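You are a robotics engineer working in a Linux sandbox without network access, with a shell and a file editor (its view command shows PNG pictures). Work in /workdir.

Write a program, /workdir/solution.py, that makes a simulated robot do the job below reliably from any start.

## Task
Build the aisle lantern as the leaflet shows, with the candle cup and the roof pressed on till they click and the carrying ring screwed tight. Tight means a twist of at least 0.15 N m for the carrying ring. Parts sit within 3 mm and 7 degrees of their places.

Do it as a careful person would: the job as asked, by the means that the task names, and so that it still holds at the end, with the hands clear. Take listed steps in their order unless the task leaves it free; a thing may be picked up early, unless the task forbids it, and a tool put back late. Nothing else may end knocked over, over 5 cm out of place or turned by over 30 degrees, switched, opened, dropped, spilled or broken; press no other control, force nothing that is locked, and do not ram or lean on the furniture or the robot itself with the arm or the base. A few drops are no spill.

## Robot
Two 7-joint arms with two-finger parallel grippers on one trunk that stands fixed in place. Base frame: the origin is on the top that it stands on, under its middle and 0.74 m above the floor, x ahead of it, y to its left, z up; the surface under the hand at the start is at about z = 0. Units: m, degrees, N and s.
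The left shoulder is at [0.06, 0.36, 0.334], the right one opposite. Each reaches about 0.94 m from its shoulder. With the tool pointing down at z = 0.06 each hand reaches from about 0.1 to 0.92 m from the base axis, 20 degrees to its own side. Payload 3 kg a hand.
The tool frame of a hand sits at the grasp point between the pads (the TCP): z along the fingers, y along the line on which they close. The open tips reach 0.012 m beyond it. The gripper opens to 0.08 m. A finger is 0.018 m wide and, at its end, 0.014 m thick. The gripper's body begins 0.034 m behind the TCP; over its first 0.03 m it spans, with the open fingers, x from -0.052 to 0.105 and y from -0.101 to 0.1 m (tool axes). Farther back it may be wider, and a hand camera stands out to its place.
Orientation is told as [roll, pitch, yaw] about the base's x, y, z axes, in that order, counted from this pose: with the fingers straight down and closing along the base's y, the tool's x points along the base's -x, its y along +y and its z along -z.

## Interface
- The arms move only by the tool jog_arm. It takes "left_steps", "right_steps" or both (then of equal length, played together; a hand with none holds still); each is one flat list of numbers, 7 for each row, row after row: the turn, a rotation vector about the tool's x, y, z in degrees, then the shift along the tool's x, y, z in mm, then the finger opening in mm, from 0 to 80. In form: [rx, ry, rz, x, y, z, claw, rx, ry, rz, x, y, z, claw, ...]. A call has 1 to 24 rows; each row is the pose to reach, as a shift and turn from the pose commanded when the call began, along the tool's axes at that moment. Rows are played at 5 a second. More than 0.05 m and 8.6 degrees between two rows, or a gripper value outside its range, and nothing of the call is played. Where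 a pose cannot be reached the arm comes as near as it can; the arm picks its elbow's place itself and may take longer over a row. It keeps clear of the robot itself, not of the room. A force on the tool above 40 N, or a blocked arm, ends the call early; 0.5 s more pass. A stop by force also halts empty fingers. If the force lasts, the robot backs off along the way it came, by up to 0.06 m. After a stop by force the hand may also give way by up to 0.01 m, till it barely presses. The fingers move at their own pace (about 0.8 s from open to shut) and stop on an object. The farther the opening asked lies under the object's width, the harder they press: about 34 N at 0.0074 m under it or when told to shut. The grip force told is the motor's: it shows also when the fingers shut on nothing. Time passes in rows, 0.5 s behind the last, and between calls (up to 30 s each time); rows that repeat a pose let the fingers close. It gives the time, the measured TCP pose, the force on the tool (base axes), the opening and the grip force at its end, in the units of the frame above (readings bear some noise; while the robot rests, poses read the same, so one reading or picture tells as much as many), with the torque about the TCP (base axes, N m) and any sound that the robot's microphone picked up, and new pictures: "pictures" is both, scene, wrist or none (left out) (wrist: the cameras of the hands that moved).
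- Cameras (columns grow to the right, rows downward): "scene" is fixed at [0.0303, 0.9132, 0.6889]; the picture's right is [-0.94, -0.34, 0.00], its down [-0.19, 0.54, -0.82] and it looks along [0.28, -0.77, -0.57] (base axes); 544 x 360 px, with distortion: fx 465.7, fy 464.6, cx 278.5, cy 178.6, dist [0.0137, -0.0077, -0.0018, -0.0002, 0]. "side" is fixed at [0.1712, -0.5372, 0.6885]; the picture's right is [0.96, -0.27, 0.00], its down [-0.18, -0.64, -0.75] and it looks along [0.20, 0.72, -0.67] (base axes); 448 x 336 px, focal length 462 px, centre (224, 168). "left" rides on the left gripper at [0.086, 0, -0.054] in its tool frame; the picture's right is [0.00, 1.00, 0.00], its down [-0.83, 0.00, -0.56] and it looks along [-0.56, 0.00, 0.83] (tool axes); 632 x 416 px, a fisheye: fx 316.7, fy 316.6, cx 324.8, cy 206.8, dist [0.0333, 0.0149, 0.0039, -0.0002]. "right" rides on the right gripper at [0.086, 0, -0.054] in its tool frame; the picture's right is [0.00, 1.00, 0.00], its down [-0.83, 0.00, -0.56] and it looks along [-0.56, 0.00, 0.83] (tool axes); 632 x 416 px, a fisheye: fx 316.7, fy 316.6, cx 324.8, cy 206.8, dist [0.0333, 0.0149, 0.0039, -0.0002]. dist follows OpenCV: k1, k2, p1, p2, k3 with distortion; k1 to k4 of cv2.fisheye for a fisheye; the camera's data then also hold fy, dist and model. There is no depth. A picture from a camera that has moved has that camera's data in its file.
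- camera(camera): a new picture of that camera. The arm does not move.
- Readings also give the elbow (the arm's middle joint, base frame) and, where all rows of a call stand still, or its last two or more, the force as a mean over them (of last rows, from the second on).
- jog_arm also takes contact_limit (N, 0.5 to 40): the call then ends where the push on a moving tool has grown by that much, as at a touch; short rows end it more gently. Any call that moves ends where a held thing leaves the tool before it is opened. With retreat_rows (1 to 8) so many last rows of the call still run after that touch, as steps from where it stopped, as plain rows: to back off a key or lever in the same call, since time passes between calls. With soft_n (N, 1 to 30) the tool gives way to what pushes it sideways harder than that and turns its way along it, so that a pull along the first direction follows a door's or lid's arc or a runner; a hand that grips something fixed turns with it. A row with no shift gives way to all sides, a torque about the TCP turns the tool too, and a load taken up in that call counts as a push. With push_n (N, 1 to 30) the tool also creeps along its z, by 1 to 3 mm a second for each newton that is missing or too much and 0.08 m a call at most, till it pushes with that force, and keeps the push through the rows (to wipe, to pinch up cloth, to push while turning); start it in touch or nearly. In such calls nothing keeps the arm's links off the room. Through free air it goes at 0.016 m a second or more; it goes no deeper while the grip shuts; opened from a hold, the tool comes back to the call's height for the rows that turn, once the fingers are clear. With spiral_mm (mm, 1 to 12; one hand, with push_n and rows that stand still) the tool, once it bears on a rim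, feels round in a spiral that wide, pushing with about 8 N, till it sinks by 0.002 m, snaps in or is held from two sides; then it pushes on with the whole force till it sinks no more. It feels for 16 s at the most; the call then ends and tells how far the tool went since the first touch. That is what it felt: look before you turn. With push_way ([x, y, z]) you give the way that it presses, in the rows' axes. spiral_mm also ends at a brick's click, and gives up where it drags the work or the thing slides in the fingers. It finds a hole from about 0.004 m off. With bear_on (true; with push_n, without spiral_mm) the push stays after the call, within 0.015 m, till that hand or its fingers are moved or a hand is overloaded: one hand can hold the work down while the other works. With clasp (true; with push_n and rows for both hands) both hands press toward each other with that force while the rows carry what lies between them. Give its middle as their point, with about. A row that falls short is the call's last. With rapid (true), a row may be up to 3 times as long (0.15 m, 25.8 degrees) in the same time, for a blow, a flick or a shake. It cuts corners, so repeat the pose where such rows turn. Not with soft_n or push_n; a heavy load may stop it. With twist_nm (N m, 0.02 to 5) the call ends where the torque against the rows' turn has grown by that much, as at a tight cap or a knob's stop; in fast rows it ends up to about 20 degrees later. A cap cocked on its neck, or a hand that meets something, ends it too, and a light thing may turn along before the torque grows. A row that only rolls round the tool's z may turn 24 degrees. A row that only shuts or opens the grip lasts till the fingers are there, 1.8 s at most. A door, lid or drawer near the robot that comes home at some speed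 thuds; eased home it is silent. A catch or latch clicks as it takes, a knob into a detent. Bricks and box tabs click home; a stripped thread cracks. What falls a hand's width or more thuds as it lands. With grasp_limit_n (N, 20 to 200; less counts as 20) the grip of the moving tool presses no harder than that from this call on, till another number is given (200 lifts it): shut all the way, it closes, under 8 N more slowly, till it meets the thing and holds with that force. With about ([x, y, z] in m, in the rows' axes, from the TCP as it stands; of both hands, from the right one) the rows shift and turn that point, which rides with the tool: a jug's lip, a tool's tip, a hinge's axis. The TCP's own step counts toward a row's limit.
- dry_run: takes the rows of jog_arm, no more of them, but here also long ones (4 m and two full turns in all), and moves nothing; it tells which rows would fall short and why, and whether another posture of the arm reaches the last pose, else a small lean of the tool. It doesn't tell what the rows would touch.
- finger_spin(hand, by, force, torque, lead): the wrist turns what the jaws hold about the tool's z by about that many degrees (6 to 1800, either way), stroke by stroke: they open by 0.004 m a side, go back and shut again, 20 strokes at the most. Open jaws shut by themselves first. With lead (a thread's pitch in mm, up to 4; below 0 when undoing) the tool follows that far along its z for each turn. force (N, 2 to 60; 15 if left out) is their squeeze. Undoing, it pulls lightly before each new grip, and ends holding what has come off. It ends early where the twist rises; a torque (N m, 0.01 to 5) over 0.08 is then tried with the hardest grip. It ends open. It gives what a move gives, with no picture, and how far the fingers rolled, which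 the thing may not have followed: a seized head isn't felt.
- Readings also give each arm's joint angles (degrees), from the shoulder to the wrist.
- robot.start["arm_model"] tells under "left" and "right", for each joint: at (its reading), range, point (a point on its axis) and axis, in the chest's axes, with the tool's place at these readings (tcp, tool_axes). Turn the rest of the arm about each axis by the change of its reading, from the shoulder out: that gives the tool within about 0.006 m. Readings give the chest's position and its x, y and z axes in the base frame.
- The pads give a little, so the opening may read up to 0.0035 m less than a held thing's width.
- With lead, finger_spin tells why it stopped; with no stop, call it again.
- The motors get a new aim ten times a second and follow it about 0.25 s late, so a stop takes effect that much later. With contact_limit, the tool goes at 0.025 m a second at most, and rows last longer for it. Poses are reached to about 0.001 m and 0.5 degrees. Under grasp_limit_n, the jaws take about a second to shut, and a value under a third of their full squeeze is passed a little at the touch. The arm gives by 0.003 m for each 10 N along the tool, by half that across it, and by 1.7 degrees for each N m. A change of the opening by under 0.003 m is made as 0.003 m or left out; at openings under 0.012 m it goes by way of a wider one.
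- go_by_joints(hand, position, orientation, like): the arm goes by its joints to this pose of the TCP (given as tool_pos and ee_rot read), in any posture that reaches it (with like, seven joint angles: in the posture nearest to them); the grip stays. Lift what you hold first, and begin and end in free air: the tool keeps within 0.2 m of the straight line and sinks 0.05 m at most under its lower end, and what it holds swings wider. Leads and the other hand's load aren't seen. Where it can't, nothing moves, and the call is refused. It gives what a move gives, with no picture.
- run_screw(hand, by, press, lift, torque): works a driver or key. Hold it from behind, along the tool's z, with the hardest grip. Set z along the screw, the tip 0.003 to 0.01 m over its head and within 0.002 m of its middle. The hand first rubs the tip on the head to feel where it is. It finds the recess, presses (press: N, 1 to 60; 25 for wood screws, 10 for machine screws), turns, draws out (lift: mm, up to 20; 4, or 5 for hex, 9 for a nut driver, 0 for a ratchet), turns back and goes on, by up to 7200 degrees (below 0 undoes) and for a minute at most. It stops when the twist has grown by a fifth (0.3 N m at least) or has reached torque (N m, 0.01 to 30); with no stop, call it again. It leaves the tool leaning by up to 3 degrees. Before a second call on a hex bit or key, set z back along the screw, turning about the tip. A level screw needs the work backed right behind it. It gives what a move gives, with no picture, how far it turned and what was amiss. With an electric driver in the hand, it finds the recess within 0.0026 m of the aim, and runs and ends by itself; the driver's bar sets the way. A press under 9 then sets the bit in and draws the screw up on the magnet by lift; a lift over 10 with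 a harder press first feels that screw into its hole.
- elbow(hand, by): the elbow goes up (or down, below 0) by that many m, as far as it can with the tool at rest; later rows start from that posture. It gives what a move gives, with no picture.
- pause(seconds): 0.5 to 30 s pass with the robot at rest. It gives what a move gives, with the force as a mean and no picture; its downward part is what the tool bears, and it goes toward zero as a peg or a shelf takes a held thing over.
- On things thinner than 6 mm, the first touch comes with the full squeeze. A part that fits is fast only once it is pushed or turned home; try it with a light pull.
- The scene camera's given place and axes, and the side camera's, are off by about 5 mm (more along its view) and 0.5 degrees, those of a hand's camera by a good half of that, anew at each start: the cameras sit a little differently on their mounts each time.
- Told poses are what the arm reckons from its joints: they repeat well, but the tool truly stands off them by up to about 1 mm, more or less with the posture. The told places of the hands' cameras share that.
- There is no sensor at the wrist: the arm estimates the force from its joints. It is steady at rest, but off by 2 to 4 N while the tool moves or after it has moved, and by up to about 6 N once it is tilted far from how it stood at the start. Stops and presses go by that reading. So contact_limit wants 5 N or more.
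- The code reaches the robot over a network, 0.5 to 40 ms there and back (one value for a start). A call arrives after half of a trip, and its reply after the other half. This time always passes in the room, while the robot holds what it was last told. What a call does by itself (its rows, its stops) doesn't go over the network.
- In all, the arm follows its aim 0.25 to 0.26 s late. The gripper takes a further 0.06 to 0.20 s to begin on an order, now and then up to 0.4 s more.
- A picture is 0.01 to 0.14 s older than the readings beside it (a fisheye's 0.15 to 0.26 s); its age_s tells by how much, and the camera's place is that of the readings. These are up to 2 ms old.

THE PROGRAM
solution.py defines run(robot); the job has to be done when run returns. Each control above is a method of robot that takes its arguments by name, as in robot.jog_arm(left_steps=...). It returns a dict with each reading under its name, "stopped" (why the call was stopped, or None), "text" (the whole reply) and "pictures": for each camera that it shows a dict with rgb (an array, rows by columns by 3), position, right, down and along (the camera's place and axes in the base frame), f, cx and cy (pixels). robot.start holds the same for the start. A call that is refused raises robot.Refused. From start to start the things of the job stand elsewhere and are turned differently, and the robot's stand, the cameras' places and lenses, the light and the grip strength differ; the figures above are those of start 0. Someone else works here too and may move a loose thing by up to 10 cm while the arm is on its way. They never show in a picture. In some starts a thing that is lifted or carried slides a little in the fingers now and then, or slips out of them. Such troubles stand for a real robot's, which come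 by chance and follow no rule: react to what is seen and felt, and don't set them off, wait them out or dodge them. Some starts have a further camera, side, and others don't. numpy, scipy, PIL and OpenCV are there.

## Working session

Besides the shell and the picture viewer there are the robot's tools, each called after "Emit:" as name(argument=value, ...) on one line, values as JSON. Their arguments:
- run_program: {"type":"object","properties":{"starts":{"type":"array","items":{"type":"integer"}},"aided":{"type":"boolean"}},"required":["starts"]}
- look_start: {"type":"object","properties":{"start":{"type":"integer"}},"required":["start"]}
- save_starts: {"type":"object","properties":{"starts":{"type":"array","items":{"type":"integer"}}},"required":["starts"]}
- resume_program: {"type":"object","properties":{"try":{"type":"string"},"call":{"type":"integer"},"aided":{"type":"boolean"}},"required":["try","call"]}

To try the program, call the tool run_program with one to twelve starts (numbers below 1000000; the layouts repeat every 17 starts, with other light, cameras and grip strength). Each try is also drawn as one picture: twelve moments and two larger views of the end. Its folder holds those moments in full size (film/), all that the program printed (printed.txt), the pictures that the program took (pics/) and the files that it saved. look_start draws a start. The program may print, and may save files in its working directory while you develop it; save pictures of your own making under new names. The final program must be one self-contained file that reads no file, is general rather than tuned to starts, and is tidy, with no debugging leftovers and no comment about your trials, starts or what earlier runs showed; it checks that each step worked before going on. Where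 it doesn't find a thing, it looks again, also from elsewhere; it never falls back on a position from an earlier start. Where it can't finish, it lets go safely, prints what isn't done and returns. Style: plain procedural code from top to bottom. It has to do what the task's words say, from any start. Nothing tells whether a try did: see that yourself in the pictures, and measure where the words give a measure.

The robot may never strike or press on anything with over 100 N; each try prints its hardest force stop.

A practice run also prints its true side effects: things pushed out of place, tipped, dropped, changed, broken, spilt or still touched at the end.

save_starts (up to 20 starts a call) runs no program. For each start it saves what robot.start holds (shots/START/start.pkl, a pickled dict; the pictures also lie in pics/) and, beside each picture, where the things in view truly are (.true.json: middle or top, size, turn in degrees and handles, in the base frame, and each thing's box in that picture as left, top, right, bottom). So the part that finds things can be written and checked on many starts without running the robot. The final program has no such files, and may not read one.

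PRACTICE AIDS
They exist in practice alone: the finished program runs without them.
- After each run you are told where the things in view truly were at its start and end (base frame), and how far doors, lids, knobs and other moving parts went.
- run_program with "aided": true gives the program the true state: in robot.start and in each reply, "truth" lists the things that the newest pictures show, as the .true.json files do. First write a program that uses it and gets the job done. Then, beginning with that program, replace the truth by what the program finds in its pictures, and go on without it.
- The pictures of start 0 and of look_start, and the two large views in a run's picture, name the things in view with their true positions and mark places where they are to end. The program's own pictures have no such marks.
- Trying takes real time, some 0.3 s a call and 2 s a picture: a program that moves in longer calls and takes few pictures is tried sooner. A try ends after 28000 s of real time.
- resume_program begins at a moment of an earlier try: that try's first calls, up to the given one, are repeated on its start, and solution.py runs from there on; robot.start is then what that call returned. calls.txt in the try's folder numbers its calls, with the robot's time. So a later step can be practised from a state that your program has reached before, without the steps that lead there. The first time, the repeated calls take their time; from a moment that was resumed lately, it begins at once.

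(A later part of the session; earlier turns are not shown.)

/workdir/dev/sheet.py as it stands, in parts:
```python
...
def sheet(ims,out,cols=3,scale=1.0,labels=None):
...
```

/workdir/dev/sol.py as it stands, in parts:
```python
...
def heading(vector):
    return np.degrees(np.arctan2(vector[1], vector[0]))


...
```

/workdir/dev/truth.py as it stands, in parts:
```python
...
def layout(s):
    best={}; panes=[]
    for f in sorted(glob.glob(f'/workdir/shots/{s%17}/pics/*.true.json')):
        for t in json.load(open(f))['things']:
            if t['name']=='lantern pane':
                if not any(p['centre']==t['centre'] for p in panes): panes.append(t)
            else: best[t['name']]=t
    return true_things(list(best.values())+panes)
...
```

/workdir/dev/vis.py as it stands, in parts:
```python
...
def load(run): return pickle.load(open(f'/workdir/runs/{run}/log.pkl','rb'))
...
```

```bash
cd /workdir && cat src/p4_arms.py
```

```text
# ---------------------------------------------------------------- the arms and the room around them

# Boxes in the tool frame (mm): body, its thicker back, rear box, camera, flange and the knob on it.
HAND_BOXES = np.array([(-23, 23, -102, 102, -70, -34), (-32, 32, -102, 102, -126, -70), (-52, -23, -18, 18, -79, -41),
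                       (23, 105, -16, 16, -92, -38), (-44, 44, -44, 44, -160, -100),
                       (-72, -20, -72, 72, -160, -100)]) / 1000
# Balls (x, y, z, radius) round the mast between the arms.
MAST = np.array([(0, 0, 0.02, 0.052), (0.033, 0, 0.09, 0.04), (-0.06, 0, 0.09, 0.04)]
                + [(-0.01, 0, z, 0.028) for z in np.arange(0.06, 1.2, 0.025)])


def read_arm(start, hand):
    """The arm's joints in the base frame, and balls (link, place, radius) that cover its links."""
    model = start["arm_model"][hand]
    chest, axes = np.array(start["chest position"]), np.array(start["chest axes"])
    points, directions = np.array(model["point"]) @ axes + chest, unit(np.array(model["axis"]) @ axes)
    tool = np.eye(4)
    tool[:3, :3] = Rotation.from_matrix((np.array(model["tool_axes"]) @ axes).T).as_matrix()
    tool[:3, 3] = np.array(model["tcp"]) @ axes + chest
    shoulder, upper, elbow, wrist = points[1], points[2], points[3], points[5]
    forearm = directions[4] * np.sign(directions[4] @ (wrist - elbow))
    balls = [(0, (*shoulder[:2], z), 0.075) for z in (0.02, 0.08, 0.14, 0.2, 0.26)]
    balls += [(0, (*shoulder[:2], 0), 0.1)]
    balls += [(1, shoulder + side * 0.06 * directions[1], 0.072) for side in (-1, 0, 1)]
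    balls += [(2, shoulder + part * (upper - shoulder), 0.068) for part in (0.25, 0.5, 0.75)]
    balls += [(3, elbow + side * 0.05 * directions[3], 0.066) for side in (-1, 1)]
    balls += [(4, wrist - back * forearm, 0.062) for back in (0.36, 0.29, 0.22)]
    balls += [(5, wrist - back * forearm + out * directions[5], radius)
              for back, out, radius in ((0.15, 0.06, 0.045), (0.08, 0.075, 0.045), (0, 0.075, 0.056), (0, 0, 0.056))]
    balls += [(6, carried(tool, np.array([0, 0, -back])), 0.052) for back in (0.18, 0.24)]
    balls += [(7, carried(tool, np.array(place)), radius) for place, radius in (
        ((0, 0, -0.11), 0.065), ((0, 0.065, -0.08), 0.055), ((0, -0.065, -0.08), 0.055), ((0.075, 0, -0.065), 0.04),
        ((0, 0.025, -0.015), 0.035), ((0, -0.025, -0.015), 0.035))]
    links, places, radii = (np.array(column) for column in zip(*balls))
    low, high = np.array(model["range"], float).T
    return SimpleNamespace(at=np.array(model["at"]), low=low, high=high, points=points, axes=directions, tool=tool,
                           links=links, places=places, radii=radii)


def link_motions(arm, postures):
    """How each link has moved from where the arm's model shows it: postures x 8 x 4 x 4."""
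    turns = np.radians(postures - arm.at)[:, :, None] * arm.axes
    steps = np.tile(np.eye(4), (len(postures), 8, 1, 1))
    steps[:, 1:, :3, :3] = Rotation.from_rotvec(turns.reshape(-1, 3)).as_matrix().reshape(-1, 7, 3, 3)
    steps[:, 1:, :3, 3] = arm.points - np.einsum("njab,jb->nja", steps[:, 1:, :3, :3], arm.points)
    for link in range(2, 8):
        steps[:, link] = steps[:, link - 1] @ steps[:, link]
    return steps


def tool_poses(arm, postures):
    return link_motions(arm, postures)[:, 7] @ arm.tool


def ball_places(arm, motions):
    motions = motions[:, arm.links]
    return np.einsum("nkab,kb->nka", motions[..., :3, :3], arm.places) + motions[..., :3, 3]


def solve(arm, poses, postures):
    """Postures that reach the poses, found from the given ones, and whether they do."""
    for _ in range(40):
        motions = link_motions(arm, postures)
        tools = motions[:, 7] @ arm.tool
        spin = Rotation.from_matrix(poses[:, :3, :3] @ tools[:, :3, :3].transpose(0, 2, 1)).as_rotvec()
        error = np.hstack([poses[:, :3, 3] - tools[:, :3, 3], 0.3 * spin])
        size = np.linalg.norm(error, axis=1)
        if size.max() < 1e-4:
            break
        axes = np.einsum("njab,jb->nja", motions[:, :7, :3, :3], arm.axes)
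        points = np.einsum("njab,jb->nja", motions[:, :7, :3, :3], arm.points) + motions[:, :7, :3, 3]
        effect = np.dstack([np.cross(axes, tools[:, None, :3, 3] - points), 0.3 * axes])
        error *= np.minimum(1, 0.1 / (size + 1e-9))[:, None]
        free = np.ones(postures.shape + (1,))
        for _ in range(2):
            gain = np.linalg.solve((effect * free).transpose(0, 2, 1) @ effect + 4e-4 * np.eye(6), error[:, :, None])
            wanted = postures + np.degrees(effect * free @ gain)[:, :, 0]
            free[(wanted < arm.low + 3) | (wanted > arm.high - 3)] = 1e-3
        postures = np.clip(wanted, arm.low + 3, arm.high - 3)
    return postures, size < 1e-3


def plain_postures(arm, poses, swing=0):
    """Rough postures for the poses: the elbow up or swung aside, the wrist not flipped."""
    wrists = poses[:, :3, 3] - 0.21 * poses[:, :3, 2] - arm.points[1]
    side = np.sign(arm.axes[0, 2])
    far = np.clip((np.hypot(wrists[:, 0], wrists[:, 1]) - 0.3) / 0.45, 0, 1)[:, None]
    postures = (1 - far) * np.array([0, 0, 0, 155, 0, 25, 0]) + far * np.array([0, 50, 0, 65, 0, 65, 0])
    postures[:, 0] = side * (heading(wrists.T) - swing)
    postures[:, 2] = side * swing
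    rest = tool_poses(arm, postures)[:, :3, :3].transpose(0, 2, 1) @ poses[:, :3, :3]
    roll = np.degrees(np.arctan2(rest[:, 1, 0] - rest[:, 0, 1], rest[:, 0, 0] + rest[:, 1, 1]))
    middle = (arm.low[6] + arm.high[6]) / 2
    postures[:, 6] = (roll * np.sign(arm.axes[6] @ arm.tool[:3, 2]) - middle + 180) % 360 - 180 + middle
    return np.clip(postures, arm.low + 3, arm.high - 3)


def strain(arm, postures):
    """Grows as joints come near their limits, the elbow straightens or the wrist twists."""
    room = np.minimum(postures - arm.low, arm.high - postures)
    return (np.sum(np.maximum(0, 1 - room / [20, 20, 20, 14, 20, 20, 25]) ** 2, axis=-1)
            + np.maximum(0, (48 - postures[..., 3]) / 20) ** 2 + (postures[..., 4] / 120) ** 2)


def tool_of(job, hand):
    return shift(*job.now[hand + "_tool_pos"]) @ turn("xyz", job.now[hand + "_ee_rot"]) @ DOWN


def posture_of(job, hand):
    return np.array(job.now[hand + "_joint angles"])


def load_box(name, in_tool):
    """The box in the tool frame that a held thing fills."""
    points = carried(in_tool, SHAPES[kind_of(name)].shell)
    return np.column_stack([points.min(axis=0), points.max(axis=0)]).ravel()


def surroundings(job, hand, skip=(), other_posture=None):
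    """Balls (x, y, z, radius) for the things, the mast and the other arm. Without a posture for that arm,
    only the part counts that it cannot turn away."""
    held = [load[0] for load in job.held.values()]
    shells = [carried(pose, SHAPES[kind_of(name)].shell) for name, pose in job.things.items()
              if name not in held and name not in skip]
    other = job.arms[OTHER[hand]]
    posture = posture_of(job, OTHER[hand]) if other_posture is None else other_posture
    balls = np.column_stack([ball_places(other, link_motions(other, posture[None]))[0], other.radii + 0.01])
    if other_posture is None:
        balls = balls[np.linalg.norm(balls[:, :2] - other.points[0, :2], axis=1) < 0.02]
        balls = balls[balls[:, 2] < other.points[1, 2] + 0.01]
    return np.vstack([np.column_stack([shell, np.zeros(len(shell))]) for shell in shells] + [MAST, balls])


def clearance(job, hand, postures, around, opening=0.08, load=None):
    """For each posture, the least gap between the arm, with what it holds, and everything else."""
    arm = job.arms[hand]
    half = opening / 2
    fingers = [(-0.01, 0.01, side * half, side * (half + width), back, front) for side in (-1, 1)
               for width, back, front in ((0.015, -0.01, 0.012), (0.028, -0.034, -0.01))]
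    boxes = np.vstack([HAND_BOXES, fingers] + ([] if load is None else [load])).reshape(-1, 3, 2)
    middles, halves = boxes.mean(axis=2), np.abs(np.diff(boxes, axis=2)[:, :, 0]) / 2
    signs = np.array(list(itertools.product((-1, 1), repeat=3)))
    corners = (middles[:, None] + halves[:, None] * signs).reshape(-1, 3)
    motions = link_motions(arm, postures)
    outer, inner = (arm.links >= 3) & (arm.links <= 6), arm.links <= 2
    gaps = []
    for tool, balls in zip(motions[:, 7] @ arm.tool, ball_places(arm, motions)):
        own = np.column_stack([balls[inner], arm.radii[inner]])
        points = np.vstack([around, own])
        local = (points[:, :3] - tool[:3, 3]) @ tool[:3, :3]
        near = np.all(np.abs(local) < 0.2 + points[:, 3:], axis=1)
        beyond = np.maximum(np.abs(local[near, None] - middles) - halves, 0)
        placed = carried(tool, corners)
        gaps.append(min(
            np.min(np.linalg.norm(beyond, axis=2) - points[near, 3:], initial=0.1),
            np.min(cdist(balls[outer], around[:, :3]) - around[:, 3] - arm.radii[outer, None]),
            np.min(cdist(balls[arm.links == 6], own[:, :3]) - own[:, 3] - arm.radii[arm.links == 6, None]),
            np.min(job.wall[3] - balls[outer] @ job.wall[:3] - arm.radii[outer]),
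            np.min(job.wall[3] - placed @ job.wall[:3]),
            np.min(balls[outer, 2] - arm.radii[outer]), np.min(placed[:8 * len(HAND_BOXES), 2])))
    return np.array(gaps)


# ---------------------------------------------------------------- moving


def jog(job, hand, rows, **options):
    """Plays rows of (step, opening), with steps as difference() gives them."""
    flat = [float(value) for step, opening in rows
            for value in (*np.degrees(step[3:]), *(step[:3] * 1000), opening * 1000)]
    job.now = job.robot.jog_arm(**{hand + "_steps": flat}, **options)
    job.opening[hand] = rows[-1][1]
    check_loads(job)
    return job.now


def check_loads(job):
    """Raises Slip if a hand has lost what it held."""
    for hand, (name, _, width) in list(job.held.items()):
        if job.opening[hand] == 0 and job.now[hand + "_grip_width"] < min(width / 2, width - 0.0015):
            del job.held[hand]
            raise Slip(f"the {name} slipped out of the fingers")


class Slip(Trouble):
    """A thing left the fingers."""


def move(job, hand, pose, speed=0.2, **options):
    """Takes the tool to a pose in a straight line. Returns False if it was stopped on the way."""
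    while True:
        step = difference(tool_of(job, hand), pose)
        count = int(np.ceil(max(np.linalg.norm(step[:3]) * 5 / speed, np.degrees(np.linalg.norm(step[3:])) / 8, 1)))
        parts = np.minimum(np.arange(1, count + 2) / count, 1)[:24]
        jog(job, hand, [(step * part, job.opening[hand]) for part in parts], **options)
        left = np.linalg.norm(difference(tool_of(job, hand), pose))
        if job.now["stopped"] or parts[-1] == 1 or left > 0.98 * np.linalg.norm(step):
            return not job.now["stopped"]


def move_freely(job, hand, pose, speed=0.2):
    """A straight move through free air that has to arrive."""
    for _ in range(3):
        if not move(job, hand, pose, speed):
            raise Trouble(f"the {hand} hand met something on its way")
        error = difference(tool_of(job, hand), pose)
        if np.linalg.norm(error[:3]) < 0.003 and np.linalg.norm(error[3:]) < 0.02:
            return
    raise Trouble(f"the {hand} hand fell short of its aim")


def set_opening(job, hand, opening, **options):
    jog(job, hand, [(np.zeros(6), opening)], **options)


def swing(job, hand, posture, pose=None):
    """Goes by the joints to a posture, in stretches short enough to keep near the straight line."""
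    arm = job.arms[hand]
    first = posture_of(job, hand)
    count = int(np.max(np.abs(posture - first) / [45, 45, 60, 60, 90, 90, 360])) + 1
    for stretch in range(1, count + 1):
        like = first + (posture - first) * stretch / count
        aim = pose if stretch == count and pose is not None else tool_poses(arm, like[None])[0]
        angles = Rotation.from_matrix((aim @ DOWN)[:3, :3]).as_euler("xyz", degrees=True)
        try:
            job.now = job.robot.go_by_joints(hand=hand, position=aim[:3, 3].tolist(), orientation=angles.tolist(),
                                             like=like.tolist())
        except job.robot.Refused as refusal:
            raise Trouble(f"the {hand} arm has no way there: {refusal}") from None
        check_loads(job)
        if job.now["stopped"]:
            raise Trouble(f"the {hand} arm was stopped on its way")


def find_way(job, hand, goal):
    """Postures to pass through so that the arm keeps clear of everything, or None."""
    arm = job.arms[hand]
    ends = np.array([posture_of(job, hand), goal])
    around = surroundings(job, hand, other_posture=posture_of(job, OTHER[hand]))
    load = load_box(*job.held[hand][:2]) if hand in job.held else None
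    opening = job.now[hand + "_grip_width"]
    lifted = np.array([shift(z=rise) @ pose for rise in (0.06, 0.14, 0.24) for pose in tool_poses(arm, ends)])
    above, reached = solve(arm, lifted, np.tile(ends, (3, 1)))
    folded = [np.r_[end[0] + end[2], bend, 0, elbow, 0, wrist, end[6]] for end in (*ends, ends.mean(axis=0))
              for bend, elbow, wrist in ((-25, 135, 70), (-30, 110, 100), (-20, 70, 130))]
    stops = np.vstack([ends, above[reached], folded])
    end_gaps = clearance(job, hand, ends, around, opening, load)
    lengths = cdist(stops * [1, 1, 1, 0.8, 0.4, 0.4, 0.2], stops * [1, 1, 1, 0.8, 0.4, 0.4, 0.2]) + 10
    ways = [(0, *middle, 1) for count in (0, 1, 2) for middle in itertools.permutations(range(2, len(stops)), count)]
    ways.sort(key=lambda way: sum(lengths[a, b] for a, b in zip(way, way[1:])))
    gaps = {}
    for wanted in (0.05, 0.025, 0.01):
        for way in ways:
            for a, b in zip(way, way[1:]):
                if (a, b) not in gaps:
                    path = np.linspace(stops[a], stops[b], int(lengths[a, b] / 3) + 2)
                    travelled = cdist(tool_poses(arm, path)[:, :3, 3], tool_poses(arm, ends)[:, :3, 3])
                    allowed = np.min(end_gaps - 0.004 + 0.15 * travelled, axis=1)
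                    gaps[a, b] = clearance(job, hand, path, around, opening, load), allowed
                if np.any(gaps[a, b][0] < np.minimum(wanted, gaps[a, b][1])):
                    break
            else:
                return stops[list(way[1:])]
    return None


def follow(job, hand, posture, pose=None):
    way = find_way(job, hand, posture)
    if way is None:
        raise Trouble(f"no clear way for the {hand} arm")
    for stop in way[:-1]:
        swing(job, hand, stop)
    swing(job, hand, way[-1], pose)


def park(job, hand, others_postures):
    """Stands the arm up over its shoulder, turned so that it is clear of the other arm in those postures."""
    now = posture_of(job, hand)
    postures = np.array([(angle, -15, 0, 45, 0, 150, now[6]) for angle in range(-90, 91, 15)], float)
    gaps = clearance(job, hand, postures, surroundings(job, hand))
    for index, posture in enumerate(postures):
        around = surroundings(job, OTHER[hand], job.things, posture)
        gaps[index] = min(gaps[index], clearance(job, OTHER[hand], others_postures, around).min())
    goal = postures[np.argmax(np.minimum(gaps, 0.05) - np.abs(postures[:, 0] - now[0]) / 20000)]
    if np.max(np.abs(goal - now)) > 10:
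        follow(job, hand, goal)


def travel(job, hand, pose, postures):
    """Takes the tool to a pose in the first of the postures, with the other arm clear of them all."""
    park(job, OTHER[hand], np.vstack([postures, posture_of(job, hand)]))
    follow(job, hand, postures[0], pose)


def postures_for(job, hand, poses):
    """For each pose the least strained posture that reaches it, and that strain (infinite if none does)."""
    arm = job.arms[hand]
    swings = (0, 50, -50)
    postures, reached = solve(arm, np.tile(poses, (len(swings), 1, 1)),
                              np.vstack([plain_postures(arm, poses, angle) for angle in swings]))
    costs = np.where(reached, strain(arm, postures), np.inf).reshape(len(swings), -1) + np.abs(swings)[:, None] / 200
    best = np.argmin(costs, axis=0), np.arange(len(poses))
    return postures.reshape(len(swings), -1, 7)[best], costs[best]


def go_to_view(job, point, span, hands=HANDS, tilts=(0, 17, 34)):
    """Brings a hand's camera to look at a point from that far away, and returns the hand."""
    options = []
    for hand in hands:
        angles = list(itertools.product(tilts, range(0, 360, 30)))
        poses = np.array([shift(*point) @ turn("yz", (-tilt, yaw)) @ turn("xz", (180, 90)) @ shift(z=-span)
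                          @ inverse(job.mounts[hand]) for tilt, yaw in angles])
        postures, costs = postures_for(job, hand, poses)
        costs += np.abs(postures - posture_of(job, hand)).mean(axis=1) / 100 + np.array(angles)[:, 0] / 60
        options += [option for option in zip(costs, itertools.repeat(hand), poses, postures) if np.isfinite(option[0])]
    for _, hand, pose, posture in sorted(options, key=lambda option: option[0]):
        if clearance(job, hand, posture[None], surroundings(job, hand))[0] > 0.04:
            travel(job, hand, pose, posture[None])
            return hand
    raise Trouble("no place to look from")
```

```bash
cd /workdir && cat dev/bundle.py dev/truth.py dev/vis.py dev/harness.py dev/build.py
```

```text
from vis import *
import sol
PAR={
'frame':dict(h0=67.1,z0=7,h2=64.5,z2=12,h1=61.8,z1=18,pr=5.2,pz=25,pi=44.9,po=59,pt=142.3,fl=49.2,w0=54.1,w1=55.7,tz=135,i0=49.9,i1=48.3),
'cup':dict(fr=18.9,fz=3,sr=6.8,sz=15.3,br=22.3,bz=28.7,top=47.3,ir=18.5),
'candle':dict(r=18,h=48.5),
'roof':dict(h=63.2,e=11.1,c=17.85,cz=49.7,ct=68,sr=3.7,st=91.3),
'hood':dict(r=27.1,w=9,dr=15.8,dz=12,hr=4.5),
'ring':dict(r=13.8,h=11.2,cr=4.5,cz=21,hr=4.6,R=14.9,t=2.6,tz=36),
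'block':dict(x=96,y=40,z=31.5),
'pane':dict(x=48.5,z=61.5,t=1.5,b=6),
}
def make(k,p):
    p=SimpleNamespace(**p)
    if k=='frame': return [("white",squares([(0,0),(p.h0,0),(p.h0,p.z0),(p.h2,p.z0),(p.h2,p.z2),(p.h1,p.z2),(p.h1,p.z1),(0,p.z1)])),("brass",lathe([(p.pr,p.z1),(p.pr,p.pz),(0,p.pz)],16))]+four_times(post(p.pi,p.po,p.fl,[(p.w0,p.z1),(p.w0,p.tz),(p.w1,p.pt)]),np.vstack([squares([((i-p.pi)/2*k,z)],(i+p.pi)/2,(i+p.pi)/2) for i,z,k in((p.i0,p.z1,1),(p.i0,p.tz,1),(p.i1,p.pt,1),(p.i1,p.pt,0))]))
    if k=='cup': return [("brass",lathe([(0,0),(p.fr,0),(p.fr,p.fz),(p.sr,p.sz),(p.sr,20),(p.br,p.bz),(p.br,p.top),(p.ir,p.top),(p.ir,33),(0,33)]))]
    if k=='candle': return [("pink",lathe([(0,0),(p.r,0),(p.r,p.h),(0,p.h)]))]
    if k=='roof': return [("white",squares([(0,0),(p.h,0),(p.h,p.e),(p.c,p.cz),(p.c,p.ct),(0,p.ct)])),("brass",lathe([(p.sr,p.ct),(p.sr,p.st),(0,p.st)],16))]
    if k=='hood': return [("brass",lathe([(p.hr,0),(p.r,0),(p.r,p.w),(p.dr,p.dz),(p.hr,p.dz),(p.hr,0)]))]
    if k=='ring': return [("brass",lathe([(0,10),(p.hr,10),(p.hr,0),(p.r,0),(p.r,p.h),(p.cr,p.cz),(0,p.cz)])),("brass",torus(p.R,p.t,p.tz))]
    if k=='block': return [("wood",stack([(0,0,0),(p.x,p.y,0),(p.x,p.y,p.z),(0,0,p.z)]))]
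    if k=='pane': return [("brass",carried(shift(z=0.0615)@turn('x',90),stack([(p.x-p.b,p.z-p.b,-p.t),(p.x,p.z,-p.t),(p.x,p.z,p.t),(p.x-p.b,p.z-p.b,p.t),(p.x-p.b,p.z-p.b,-p.t)])))]
def derivs(k,p):
    f=shape(make(k,p)); D={}
    for n in p:
        for e in (1e-3,-1e-3):
            g=shape(make(k,{**p,n:p[n]+e}))
            if len(g.edges)==len(f.edges): D[n]=(g.edges[:,:3]-f.edges[:,:3])/e; break
    return f,D
FING=shape([('dark',stack([(0,0,-40),(11,70,-40),(11,70,14),(0,0,14)]))])
def bundle(obs,free,sched=(8,6,4,3,3,2,2,2),state=None,fixed=()):
    S=state or {}
    def var(key,init,sig):
        if key not in S: S[key]=dict(x=np.zeros(len(sig)),init=init,sig=np.array(sig,float))
        return S[key]
    for it,reach in enumerate(sched):
        forms={k:derivs(k,PAR[k]) if k in free and reach<=4 else (shape(make(k,PAR[k])),{}) for k in {o[3] for o in obs}}
        rows=[]; info=[]
        for run,i,e,k,T0,v0 in obs:
            c=var(('cam',run,e[1]),None,[.003]*3+[.006]*3); j=var(('jit',run,i),None,[.0003]*3+[.001]*3)
            ab=shift(*T0[:3,3]); key=('thing',run,k,tuple(T0[:2,3].round(2)))
            t=var(key,T0,[.0007,.0007,.0003,.001,.001,.02] if k not in('ring','pane') else [.005,.005,.005,.05,.05,.05] if k=='ring' else [.001,.003,.0005,.04,.04,.02])
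            v=SimpleNamespace(**{**v0.__dict__}); v.camera=nudged(v0.camera,c['x']+j['x'])
            ab=shift(*t['init'][:3,3]); fr=nudged(ab,t['x']); P=fr@inverse(ab)@t['init']
            f,D=forms[k]; idx=seen_edges(v,f,P,[(FING,tool_in(e))],900)
            if len(idx)<10: continue
            ed=f.edges[idx]; px,ac=edge_pixels(v,ed,P); off,cl=edge_offsets(v,px,ac,reach)
            pts=carried(P,ed[:,:3]); pull=pixel_pull(v,pts,ac)
            pf=pull@fr[:3,:3]; Jt=np.hstack([pf,np.cross(carried(inverse(fr),pts),pf)])
            pc=pull@v.camera[:3,:3]; Jc=-np.hstack([pc,np.cross(carried(inverse(v.camera),pts),pc)])
            blocks=[(('cam',run,e[1]),Jc),(('jit',run,i),Jc),(key,Jt)]
            for n,d in D.items():
                if (k,n) in fixed: continue
                var(('par',k,n),None,[1.0]); blocks.append((('par',k,n),np.sum(pull*(d[idx]@P[:3,:3].T),1)[:,None]))
            rows.append((blocks,off,cl)); info.append((run,i,k,v,P,f,idx,off,cl))
        keys=list(S); pos=dict(zip(keys,np.cumsum([0]+[len(S[k]['x']) for k in keys]))); n=sum(len(S[k]['x']) for k in keys)
        sig=np.concatenate([S[k]['sig'] for k in keys]); x=np.concatenate([S[k]['x'] for k in keys]); d=np.zeros(n)
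        for _ in range(4):
            A=np.diag(1/sig**2); b=-x/sig**2
            for blocks,off,cl in rows:
                ix=np.concatenate([pos[k]+np.arange(J.shape[1]) for k,J in blocks]); J=np.hstack([J for k,J in blocks])
                w=cl/(1+((off-J@d[ix])/(0.3*reach))**2)**2
                A[np.ix_(ix,ix)]+=J.T*w@J; b[ix]+=J.T*w@off
            d=np.linalg.solve(A,b)
        for k in keys:
            dk=d[pos[k]:pos[k]+len(S[k]['x'])]
            if k[0]=='par': PAR[k[1]][k[2]]+=float(dk[0])
            else: S[k]['x']+=dk
    return S,info
def gather(run,idx=None,kinds=None,rng=0.36):
    L=load(run); obs=[]
    for i,e in enumerate(L):
        if e[1] not in HANDS or (idx is not None and i not in idx): continue
        v=view_of(e); T=true_things(e[2]['truth'])
        for k,P in T.items():
            k=kind_of(k)
            if k in kinds and distance(P,v.camera)<rng and inside(v,pixels_of(v,P[:3,3]),60): obs.append((run,i,e,k,P,v))
    return obs
def report(S):
    for k,s in S.items():
        if k[0]=='cam': print(k,s['x'][:3]*1000,np.degrees(s['x'][3:]))
    J=np.array([s['x'] for k,s in S.items() if k[0]=='jit']); print('jitter',J.std(0)*1000)
    for k,p in PAR.items(): print(k,{n:round(v,2) for n,v in p.items()})
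def all_obs(kinds):
    obs=[]
    for run in ('004_start8','017_start7','017_start11','017_start12','014_start3','014_start10','014_start14'):
        o=gather(run,None,kinds)
        if run=='017_start7': o=[x for x in o if not(x[3]=='frame' and x[1]<3)]
        if run=='017_start11': o=[x for x in o if not(x[3]=='roof' and x[1]<3)]
        obs+=o
    return obs
import json,glob,pickle,numpy as np
import sol
from sol import *
NAMES={'lantern frame':'frame','votive candle':'candle','lantern pane':'pane','chimney hood':'hood','candle cup':'cup','lantern roof':'roof','carrying ring':'ring','leaflet':'leaflet','pane block':'block'}
def true_pose(t):
    k=NAMES[t['name']]; c=t['centre']
    if k=='ring' and t['tilt']>20:
        R=turn('z',t['yaw'])@turn('x',t['tilt'])
        return shift(*c)@R@shift(z=-0.0275)
    return shift(c[0],c[1],c[2]-t['size'][2]/2 if k!='leaflet' else 0)@turn('z',t['yaw'])
def true_things(ts):
    out={}; n=0
    for t in ts:
        if t['name'] not in NAMES: continue
        k=NAMES[t['name']]
        if k=='pane': n+=1; k=f'pane {n}'
        out[k]=true_pose(t)
    return out
def layout(s):
    best={}; panes=[]
    for f in sorted(glob.glob(f'/workdir/shots/{s%17}/pics/*.true.json')):
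        for t in json.load(open(f))['things']:
            if t['name']=='lantern pane':
                if not any(p['centre']==t['centre'] for p in panes): panes.append(t)
            else: best[t['name']]=t
    return true_things(list(best.values())+panes)
def fake_job(s):
    st=pickle.load(open(f'/workdir/shots/{s}/start.pkl','rb'))
    job=SimpleNamespace(robot=None,now=st,arms={h:read_arm(st,h) for h in HANDS},things=layout(s),held={},opening={h:0.08 for h in HANDS},wall=np.array([1,0,0,0.75]))
    return job
from truth import *
from sheet import sheet
np.set_printoptions(precision=4,suppress=True,linewidth=200)
def load(run): return pickle.load(open(f'/workdir/runs/{run}/log.pkl','rb'))
def view_of(e,corr=None): return read_view(e[2]['pictures'][e[1]],corr)
def tool_in(e,h=None):
    h=h or e[1]; return shift(*e[2][h+'_tool_pos'])@turn('xyz',e[2][h+'_ee_rot'])@DOWN
def ortho(view,T,hx,hy,res,grid=0.005):
    a=np.arange(-hx,hx,res); b=np.arange(hy,-hy,-res)
    P=carried(T,np.dstack([*np.meshgrid(a,b),np.zeros((len(b),len(a)))]))
    uv=pixels_of(view,P).astype(np.float32)
    im=cv2.remap(np.ascontiguousarray(view.rgb[...,::-1]),uv,None,cv2.INTER_CUBIC)
    if grid:
        for v in np.arange(-np.floor(hx/grid),np.floor(hx/grid)+1)*grid:
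            for w in np.arange(-np.floor(hy/grid),np.floor(hy/grid)+1)*grid:
                cv2.circle(im,(int(round((v+hx)/res)),int(round((hy-w)/res))),3 if abs(v)+abs(w)<1e-9 else 1,(255,0,0),-1)
    return im
def overlay(view,pts,scale=4,pad=15,box=None,colors=None):
    uv=pixels_of(view,pts)
    if box is None:
        lo=np.maximum(uv.min(0)-pad,0).astype(int); hi=np.minimum(uv.max(0)+pad,view.rgb.shape[1::-1]).astype(int)
    else: lo,hi=np.array(box[:2]),np.array(box[2:])
    im=np.ascontiguousarray(view.rgb[lo[1]:hi[1],lo[0]:hi[0],::-1])
    if scale>20: scale=scale/max(im.shape[:2])
    im=cv2.resize(im,None,fx=scale,fy=scale,interpolation=cv2.INTER_CUBIC)
    for i,p in enumerate((uv-lo+0.5)*scale-0.5):
        cv2.circle(im,(int(round(p[0]*16)),int(round(p[1]*16))),12,(0,255,0) if colors is None else colors[i],-1,cv2.LINE_AA,4)
    return im
import pickle,time,numpy as np
LOG=[]; TAG=['']
class Spy:
    def __init__(s,r,verbose=False):
        s._r=r; s.start=r.start; s.Refused=r.Refused; s.last=r.start; s.v=verbose; s.truth=[]
    def __getattr__(s,n):
        f=getattr(s._r,n)
        def call(**k):
            r=f(**k)
            if 'left_tool_pos' in r: s.last=r
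            for c,p in (r.get('pictures') or {}).items():
                LOG.append((TAG[0],c,{**s.last,**r,'pictures':{c:p}}))
                s.truth=r.get('truth') or []
            if n=='go_by_joints' and 'like' in k:
                d=np.array(r[k['hand']+'_joint angles'])-k['like']
                if np.abs(d).max()>4: print('  [posture off]',k['hand'],np.round(k['like']),np.round(d))
            if n=='jog_arm':
                ex=[l[:150] for l in r['text'].split('\n') if l.startswith('heard') or 'out of reach' in l]
                if ex and s.v: print('  [jog]',r['time_s'],ex)
            return r
        return call
def save(): pickle.dump(LOG,open('log.pkl','wb'))
import glob,sys
src=''.join(open(f).read() for f in sorted(glob.glob('/workdir/src/p[0-9]*.py')))
open('/workdir/dev/sol.py','w').write(src)
if len(sys.argv)>1 and sys.argv[1]=='final': open('/workdir/solution.py','w').write(src)
print(len(src.splitlines()),'lines')
```

```bash
cd /workdir; cat dev/survey_test.py dev/sheet.py; cat dev/ringtest.py; ls runs | tail -40; ls shots/0 shots/0/pics
```

```text
import sys,os,traceback
sys.path.insert(0,'/workdir/dev')
from truth import *
import harness as H
def run(robot):
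    try: main(H.Spy(robot,True))
    except Exception: traceback.print_exc(file=sys.stdout)
    H.save()
def main(robot):
    s=int(os.getcwd().split('start')[-1]); st=robot.start
    job=SimpleNamespace(robot=robot,now=st,arms={h:read_arm(st,h) for h in HANDS},things={},held={},opening={h:0.08 for h in HANDS})
    job.wall=find_wall([read_view(p) for p in st['pictures'].values()])[0]
    job.mounts={h:inverse(tool_of(job,h))@read_view(st['pictures'][h]).camera for h in HANDS}
    def snap(h,tag):
        H.TAG[0]=tag; robot.camera(camera=h)
    for h in HANDS:
        T=tool_of(job,h); move_freely(job,h,shift(z=0.4-T[2,3])@T)
    for h,pts in(('left',[(0.3,0.38),(0.3,0.05)]),('right',[(0.3,-0.28)])):
        for p in pts:
            go_to_view(job,(*p,0),0.48,[h]); snap(h,'survey'); print(h,job.now['time_s'],job.now[h+'_tool_pos'],job.now[h+'_ee_rot'],job.now[h+'_joint angles'])
    job.things=layout(s)
    if s<4:
        go_to_view(job,(0,0,0.15),0.4,['right'],(60,75)); snap('right','pole'); snap('scene','parked')
    for h in ('right','left'):
        P=job.things['frame'][:3,3]; 
        if h=='left' and np.hypot(P[0]-0.06,P[1]-0.36)<0.3: P=job.things['block'][:3,3]
        poses=np.array([shift(P[0],P[1],0.24)@turn('z',a)@DOWN for a in range(0,360,10)])
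        q,c=postures_for(job,h,poses); arm=job.arms[h]
        k=np.argmin(np.abs(q[:,6]-(arm.low[6]+25))+1e3*np.isinf(c))
        travel(job,h,poses[k],q[k])
        for i,o in enumerate((0.08,0.05,0.02,0.003)):
            if i:
                jog(job,h,[(np.r_[0,0,0,0,0,np.radians(22.5*(j+1))*np.sign(arm.axes[6]@arm.tool[:3,2])],o) for j in range(4)]+[(np.r_[0,0,0,0,0,np.pi/2*np.sign(arm.axes[6]@arm.tool[:3,2])],o)]*2)
            snap(h,'calib')
        set_opening(job,h,0.08)
    print('end',job.now['time_s'])
import sys,pickle,cv2,numpy as np
def sheet(ims,out,cols=3,scale=1.0,labels=None):
    ims=[cv2.resize(i,None,fx=scale,fy=scale,interpolation=cv2.INTER_CUBIC if scale>=1 else cv2.INTER_AREA) for i in ims]
    H=max(i.shape[0] for i in ims);W=max(i.shape[1] for i in ims)
    rows=(len(ims)+cols-1)//cols
    S=np.zeros((H*rows,W*cols,3),np.uint8)
    for k,i in enumerate(ims):
        y,x=k//cols*H,k%cols*W
        S[y:y+i.shape[0],x:x+i.shape[1]]=i
        cv2.putText(S,str(labels[k] if labels else k),(x+5,y+20),0,0.6,(0,255,0),2)
    cv2.imwrite(out,S)
if __name__=='__main__':
    L=pickle.load(open(sys.argv[1],'rb'))
    idx=eval(sys.argv[2]) if len(sys.argv)>2 and sys.argv[2]!='all' else range(len(L))
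    cols=int(sys.argv[3]) if len(sys.argv)>3 else 3
    sc=float(sys.argv[4]) if len(sys.argv)>4 else 1
    crop=eval(sys.argv[5]) if len(sys.argv)>5 else None
    ims=[L[i][2]['pictures'][L[i][1]]['rgb'][...,::-1] for i in idx]
    if crop: ims=[i[crop[1]:crop[3],crop[0]:crop[2]] for i in ims]
    sheet(ims,'view/s.png',cols,sc,[f'{i} {L[i][0]}' for i in idx])
import sys,os
sys.path.insert(0,'/workdir/dev')
from lib import *
def run(robot):
    b=Bot(robot); h='right'
    T={t['name']:t for t in robot.start['truth']}
    def see(tag,cam):
        b.snap(cam,tag)
        for t in b.log[-1][2]['truth']: T[t['name']]=t
    def tr(n):
        t=T[n]; print('   ',n,t['centre'],t['yaw'],t['tilt'],t['foot_top_z'])
    def fine(h,p,R=None,**k):
        b.move(h,p,R,hold=1,**k); b.move(h,p,R,hold=1)
    b.move('left',[0.4,0.4,0.42],rpy(0,0,0))
    b.move(h,[0.4,-0.3,0.35],rpy(0,0,0),grip=80)
    # hood onto the roof where it stands
    c=T['chimney hood']['centre']
    for k in range(3):
        b.move(h,[c[0],c[1],0.3],rpy(0,0,0),grip=70); b.move(h,[c[0],c[1],0.12],hold=5); see('hood',h); c=T['chimney hood']['centre']
        fine(h,[c[0],c[1],0.0128]); b.set_grip(h,0,1); b.show(h,'hood gripped'); r=b.move(h,[c[0],c[1],0.3]); b.show(h,'up'); see('held',h); tr('chimney hood'); c=T['chimney hood']['centre']
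        if not r['stopped']: break
    fc=T['lantern roof']['centre']
    b.move(h,[fc[0],fc[1],0.3],rpy(0,0,60)); fine(h,[fc[0],fc[1],0.115]); see('over',h); tr('chimney hood'); tr('lantern roof')
    b.move(h,[fc[0],fc[1],0.075],contact_limit=5,step=0.003); b.show(h,'touch'); see('touch',h); tr('chimney hood')
    if b.pose(h)[0][2]>0.09:
        b.note(robot.jog_arm(right_steps=[0,0,0,0,0,0,0]*5,push_n=8,spiral_mm=4)); b.show(h,'spiral'); see('sp',h); tr('chimney hood')
    b.set_grip(h,75,1); b.move(h,[fc[0],fc[1],0.13]); see('after',h); tr('chimney hood'); b.move(h,[fc[0],fc[1],0.3]); b.move(h,[0.4,-0.3,0.35],rpy(0,0,0))
    for k in range(2):
        t=T['carrying ring']; az=t['yaw']-90; a=np.array([np.cos(np.radians(az)),np.sin(np.radians(az)),0])
        nut=np.array(t['centre'])-0.0205*a; nut[2]=0.0155
        b.move(h,[nut[0],nut[1],0.15],rpy(0,0,az),grip=45,hold=5); see('ring',h)
    fine(h,nut); b.set_grip(h,0,1); b.show(h,'ring gripped'); see('gripped',h); b.move(h,[nut[0],nut[1],0.3]); see('held',h); tr('carrying ring')
    s17,c17=np.sin(np.radians(17)),np.cos(np.radians(17))
    RA=Rot.from_euler('x',62,degrees=True).as_matrix()@rpy(0,0,90); pA=np.array([0.38,-0.03,0.33])
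    b.joints(h,pA,RA); b.show(h,'present'); print(b.last['right_joint angles']); see('present',h); tr('carrying ring')
    ax=RA@np.array([-c17,0,s17]); nn=RA@np.array([s17,0,c17])
    RB=np.column_stack([np.cross(nn,-ax),nn,-ax])
    if RB[0,0]>0: RB=RB@np.diag([-1,-1,1])
    b.joints('left',pA+ax*0.11,RB); print(b.last['left_joint angles']); b.set_grip('left',24,1); see('taker','left')
    fine('left',pA+ax*0.065,RB); see('taker','left')
    fine('left',pA+ax*0.038,RB); see('taker','left'); see('taker',h)
    b.set_grip('left',0,1); b.show('left','took'); b.show(h); b.set_grip(h,45,1); b.move('left',pA+ax*0.12); see('took','left'); tr('carrying ring')
    b.joints(h,[0.4,-0.3,0.35],rpy(0,0,0))
    h='left'
    b.move(h,[fc[0],fc[1],0.3],rpy(0,0,-90)); fine(h,[fc[0],fc[1],0.155]); see('over',h); tr('carrying ring'); tr('lantern roof')
    for k in range(2):
        d=np.array(T['carrying ring']['centre'])-np.array(T['lantern roof']['centre'])
        p=b.pose(h)[0]-[d[0],d[1],0]; fine(h,p); see('over',h); tr('carrying ring')
    watch(b,'right',[fc[0],fc[1],0.09],[(0.25,80,30),(0.28,80,35),(0.3,80,45)])
    b.move(h,[p[0],p[1],0.12],contact_limit=5,step=0.003); b.show(h,'touch'); see('touch',h); see('touch','right'); tr('carrying ring')
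    b.save()
    for k in range(14):
        rows=[[0,0,18*(i+1),0,0,0,0] for i in range(10)]
        b.note(robot.jog_arm(left_steps=[v for r in rows for v in r],push_n=6,twist_nm=0.25)); b.show(h,'turn'); see('turn',h); tr('carrying ring'); tr('lantern roof')
        if b.last['stopped']: break
        b.set_grip(h,60,1); b.move(h,b.pose(h)[0],b.pose(h)[1]@Rot.from_euler('z',-90,degrees=True).as_matrix(),turn=20); b.move(h,b.pose(h)[0],b.pose(h)[1]@Rot.from_euler('z',-90,degrees=True).as_matrix(),turn=20,hold=1)
        b.set_grip(h,0,1); b.show(h,'regrip')
        b.save()
    see('end','right'); b.save()
002_start1
003_start1
004_start8
005_start0
006_start11
007_start11
008_start11
009_start11
010_start11
011_start3
012_start8
013_start0
014_start0
014_start10
014_start14
014_start3
015_start11
016_start11
017_start11
017_start12
017_start7
shots/0:
pics
start.pkl

shots/0/pics:
000_left.json
000_left.png
000_left.true.json
000_right.json
000_right.png
000_right.true.json
000_scene.json
000_scene.png
000_scene.true.json
000_side.json
000_side.png
000_side.true.json
```

View /workdir/start0/pics/000_scene.png

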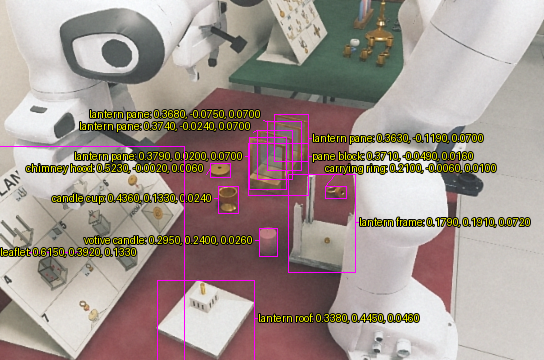

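```bash
cd /workdir/dev && python3 - <<'E'
from vis import *
for s in range(17):
    L=layout(s)
    print(s,' '.join(f"{k[:4]}({v[0,3]:.2f},{v[1,3]:.2f}"+(f",{heading(v[:3,0]):.0f})" if k in('frame','block','roof','leaflet','ring') else ')') for k,v in L.items() if not k.startswith('pane')))
import json
print(json.load(open('/workdir/shots/0/pics/000_scene.true.json')))
E
```

```text
0 fram(0.18,0.19,-88) cand(0.29,0.24) hood(0.52,-0.00) cup(0.44,0.13) roof(0.34,0.45,-97) ring(0.19,0.01,56) leaf(0.61,0.39,-86) bloc(0.37,-0.05,-96)
1 fram(0.32,0.02,5) cand(0.22,0.20) hood(0.19,-0.11) cup(0.39,0.18) roof(0.36,0.39,158) ring(0.47,-0.04,41) leaf(0.62,0.24,-97) bloc(0.39,-0.17,-85)
2 fram(0.27,0.11,96) cand(0.21,0.27) hood(0.10,-0.15) cup(0.44,0.17) roof(0.39,0.37,11) ring(0.10,0.12,-131) leaf(0.59,0.45,-90) bloc(0.38,-0.09,-79)
3 fram(0.24,-0.10,-174) cand(0.47,0.05) hood(0.33,-0.34) cup(0.21,0.30) roof(0.34,0.16,113) ring(0.25,-0.41,10) leaf(0.63,0.18,-93) bloc(0.52,-0.23,-120)
4 fram(0.25,0.08,101) cand(0.26,0.31) hood(0.29,-0.26) cup(0.07,0.18) roof(0.39,0.29,-136) ring(0.30,-0.08,-116) leaf(0.63,0.27,-93) bloc(0.50,-0.15,-115)
5 fram(0.37,0.25,87) cand(0.22,0.34) hood(0.24,0.19) cup(0.17,0.42) roof(0.38,0.43,-79) ring(0.20,-0.14,173) leaf(0.58,0.52,-95)
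6 fram(0.14,0.19,-82) cand(0.16,0.49) hood(0.33,0.18) cup(0.46,0.06) roof(0.38,0.49,-133) ring(0.08,-0.12,137) leaf(0.60,0.48,-93) bloc(0.32,0.02,-92)
7 fram(0.41,0.17,90) cand(0.41,0.39) hood(0.47,-0.24) cup(0.23,0.11) roof(0.27,0.32,-93) ring(0.47,-0.02,74) leaf(0.61,0.51,-78) bloc(0.38,-0.07,-86)
8 fram(0.29,0.01,-102) cand(0.50,0.14) hood(0.28,-0.23) cup(0.31,0.38) roof(0.37,0.26,-82) ring(0.24,0.14,-176) leaf(0.64,0.37,-89) bloc(0.45,-0.12,-92)
9 fram(0.40,0.20,60) cand(0.24,0.28) hood(0.19,0.14) cup(0.17,0.27) roof(0.28,0.45,0) ring(0.43,-0.03,-127) leaf(0.55,0.54,-88) bloc(0.28,-0.04,-63)
10 fram(0.14,0.12,-131) cand(0.33,0.43) hood(0.37,0.21) cup(0.47,0.13) roof(0.52,0.39,36) ring(0.15,-0.07,-115) leaf(0.69,0.09,-134) bloc(0.30,-0.02,-169)
11 fram(0.21,0.01,88) cand(0.40,0.11) hood(0.48,-0.26) cup(0.22,0.19) roof(0.38,0.33,127) ring(0.32,-0.05,26) leaf(0.61,0.36,-87) bloc(0.44,-0.10,-92)
12 fram(0.33,0.13,-9) cand(0.21,0.20) hood(0.48,0.20) cup(0.21,0.31) roof(0.40,0.35,145) ring(0.12,0.13,70) leaf(0.65,0.33,-89) bloc(0.30,-0.06,-91)
13 fram(0.18,0.10,61) cand(0.36,0.43) hood(0.35,0.21) cup(0.45,0.27) roof(0.23,0.47,10) ring(0.24,-0.09,-130) leaf(0.61,0.49,-94) bloc(0.37,-0.09,-69)
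14 fram(0.35,0.17,40) cand(0.32,0.34) hood(0.43,-0.07) cup(0.51,0.13) roof(0.52,0.35,-15) ring(0.11,0.09,63) leaf(0.70,0.10,-138)
15 fram(0.23,0.11,-159) cand(0.16,0.24) hood(0.38,-0.22) cup(0.29,0.31) roof(0.26,0.49,19) ring(0.44,-0.16,95) leaf(0.64,0.46,-87) bloc(0.39,0.03,-88)
16 fram(0.19,0.16,-74) cand(0.35,0.36) hood(0.29,0.32) cup(0.34,0.12) roof(0.55,0.36,-137) ring(0.11,-0.06,179) leaf(0.71,0.21,-135) bloc(0.25,-0.12,-151)
{'time_s': 0.0, 'things': [{'name': 'lantern frame', 'centre': [0.179, 0.191, 0.072], 'size': [0.134, 0.134, 0.143], 'yaw': -88.0, 'tilt': 0, 'foot_top_z': [0.0, 0.143], 'box': [288, 174, 355, 272]}, {'name': 'votive candle', 'centre': [0.295, 0.24, 0.026], 'size': [0.036, 0.036, 0.052], 'yaw': 149.0, 'tilt': 0, 'foot_top_z': [0.0, 0.052], 'box': [259, 228, 277, 256]}, {'name': 'lantern pane', 'centre': [0.379, 0.02, 0.07], 'size': [0.097, 0.003, 0.123], 'yaw': -6.0, 'tilt': 2, 'foot_top_z': [0.008, 0.131], 'box': [249, 137, 286, 189]}, {'name': 'lantern pane', 'centre': [0.374, -0.024, 0.07], 'size': [0.097, 0.003, 0.123], 'yaw': -6.0, 'tilt': 2, 'foot_top_z': [0.008, 0.131], 'box': [257, 130, 292, 179]}, {'name': 'lantern pane', 'centre': [0.368, -0.075, 0.07], 'size': [0.097, 0.003, 0.123], 'yaw': -6.0, 'tilt': 2, 'foot_top_z': [0.008, 0.131], 'box': [267, 121, 301, 170]}, {'name': 'lantern pane', 'centre': [0.363, -0.119, 0.07], 'size': [0.097, 0.003, 0.123], 'yaw': -6.0, 'tilt': 2, 'foot_top_z': [0.008, 0.131], 'box': [274, 114, 308, 161]}, {'name': 'chimney hood', 'centre': [0.523, -0.002, 0.006], 'size': [0.054, 0.054, 0.012], 'yaw': -123.0, 'tilt': 0, 'foot_top_z': [0.0, 0.012], 'box': [210, 163, 230, 177]}, {'name': 'candle cup', 'centre': [0.436, 0.133, 0.024], 'size': [0.045, 0.045, 0.048], 'yaw': 61.0, 'tilt': 0, 'foot_top_z': [0.0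, 0.048], 'box': [218, 186, 238, 213]}, {'name': 'lantern roof', 'centre': [0.338, 0.445, 0.046], 'size': [0.126, 0.126, 0.092], 'yaw': -97.0, 'tilt': 0, 'foot_top_z': [0.0, 0.092], 'box': [157, 280, 254, 360]}, {'name': 'carrying ring', 'centre': [0.21, -0.006, 0.01], 'size': [0.038, 0.028, 0.055], 'yaw': 56.0, 'tilt': 107, 'foot_top_z': [-0.011, 0.032], 'box': [325, 186, 346, 198]}, {'name': 'leaflet', 'centre': [0.615, 0.392, 0.133], 'size': [0.42, 0.193, 0.265], 'yaw': -86.0, 'tilt': 0, 'foot_top_z': [0.0, 0.265], 'box': [-1, 146, 184, 361]}, {'name': 'pane block', 'centre': [0.371, -0.049, 0.016], 'size': [0.192, 0.08, 0.032], 'yaw': -96.0, 'tilt': 0, 'foot_top_z': [0.0, 0.032], 'box': [248, 143, 308, 195]}]}
```

```bash
cd /workdir/dev && python3 - <<'E'
from vis import *
ims=[]
for r in ('014_start0','014_start3','014_start10','014_start14'):
    L=load(r); print(r,[(e[0],e[1]) for e in L])
    ims+=[e[2]['pictures'][e[1]]['rgb'][...,::-1] for e in L if e[0]=='survey']
sheet(ims[:6],'../view/s.png',3,0.8)
E
```

```text
014_start0 [('survey', 'left'), ('survey', 'left'), ('survey', 'right'), ('pole', 'right'), ('parked', 'scene')]
014_start3 [('survey', 'left'), ('survey', 'left'), ('survey', 'right'), ('pole', 'right'), ('parked', 'scene'), ('calib', 'right'), ('calib', 'right'), ('calib', 'right'), ('calib', 'right'), ('calib', 'left'), ('calib', 'left'), ('calib', 'left'), ('calib', 'left')]
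014_start10 [('survey', 'left'), ('survey', 'left'), ('survey', 'right'), ('calib', 'right'), ('calib', 'right'), ('calib', 'right'), ('calib', 'right'), ('calib', 'left'), ('calib', 'left'), ('calib', 'left'), ('calib', 'left')]
014_start14 [('survey', 'left'), ('survey', 'left'), ('survey', 'right'), ('calib', 'right'), ('calib', 'right'), ('calib', 'right'), ('calib', 'right'), ('calib', 'left'), ('calib', 'left'), ('calib', 'left'), ('calib', 'left')]
```

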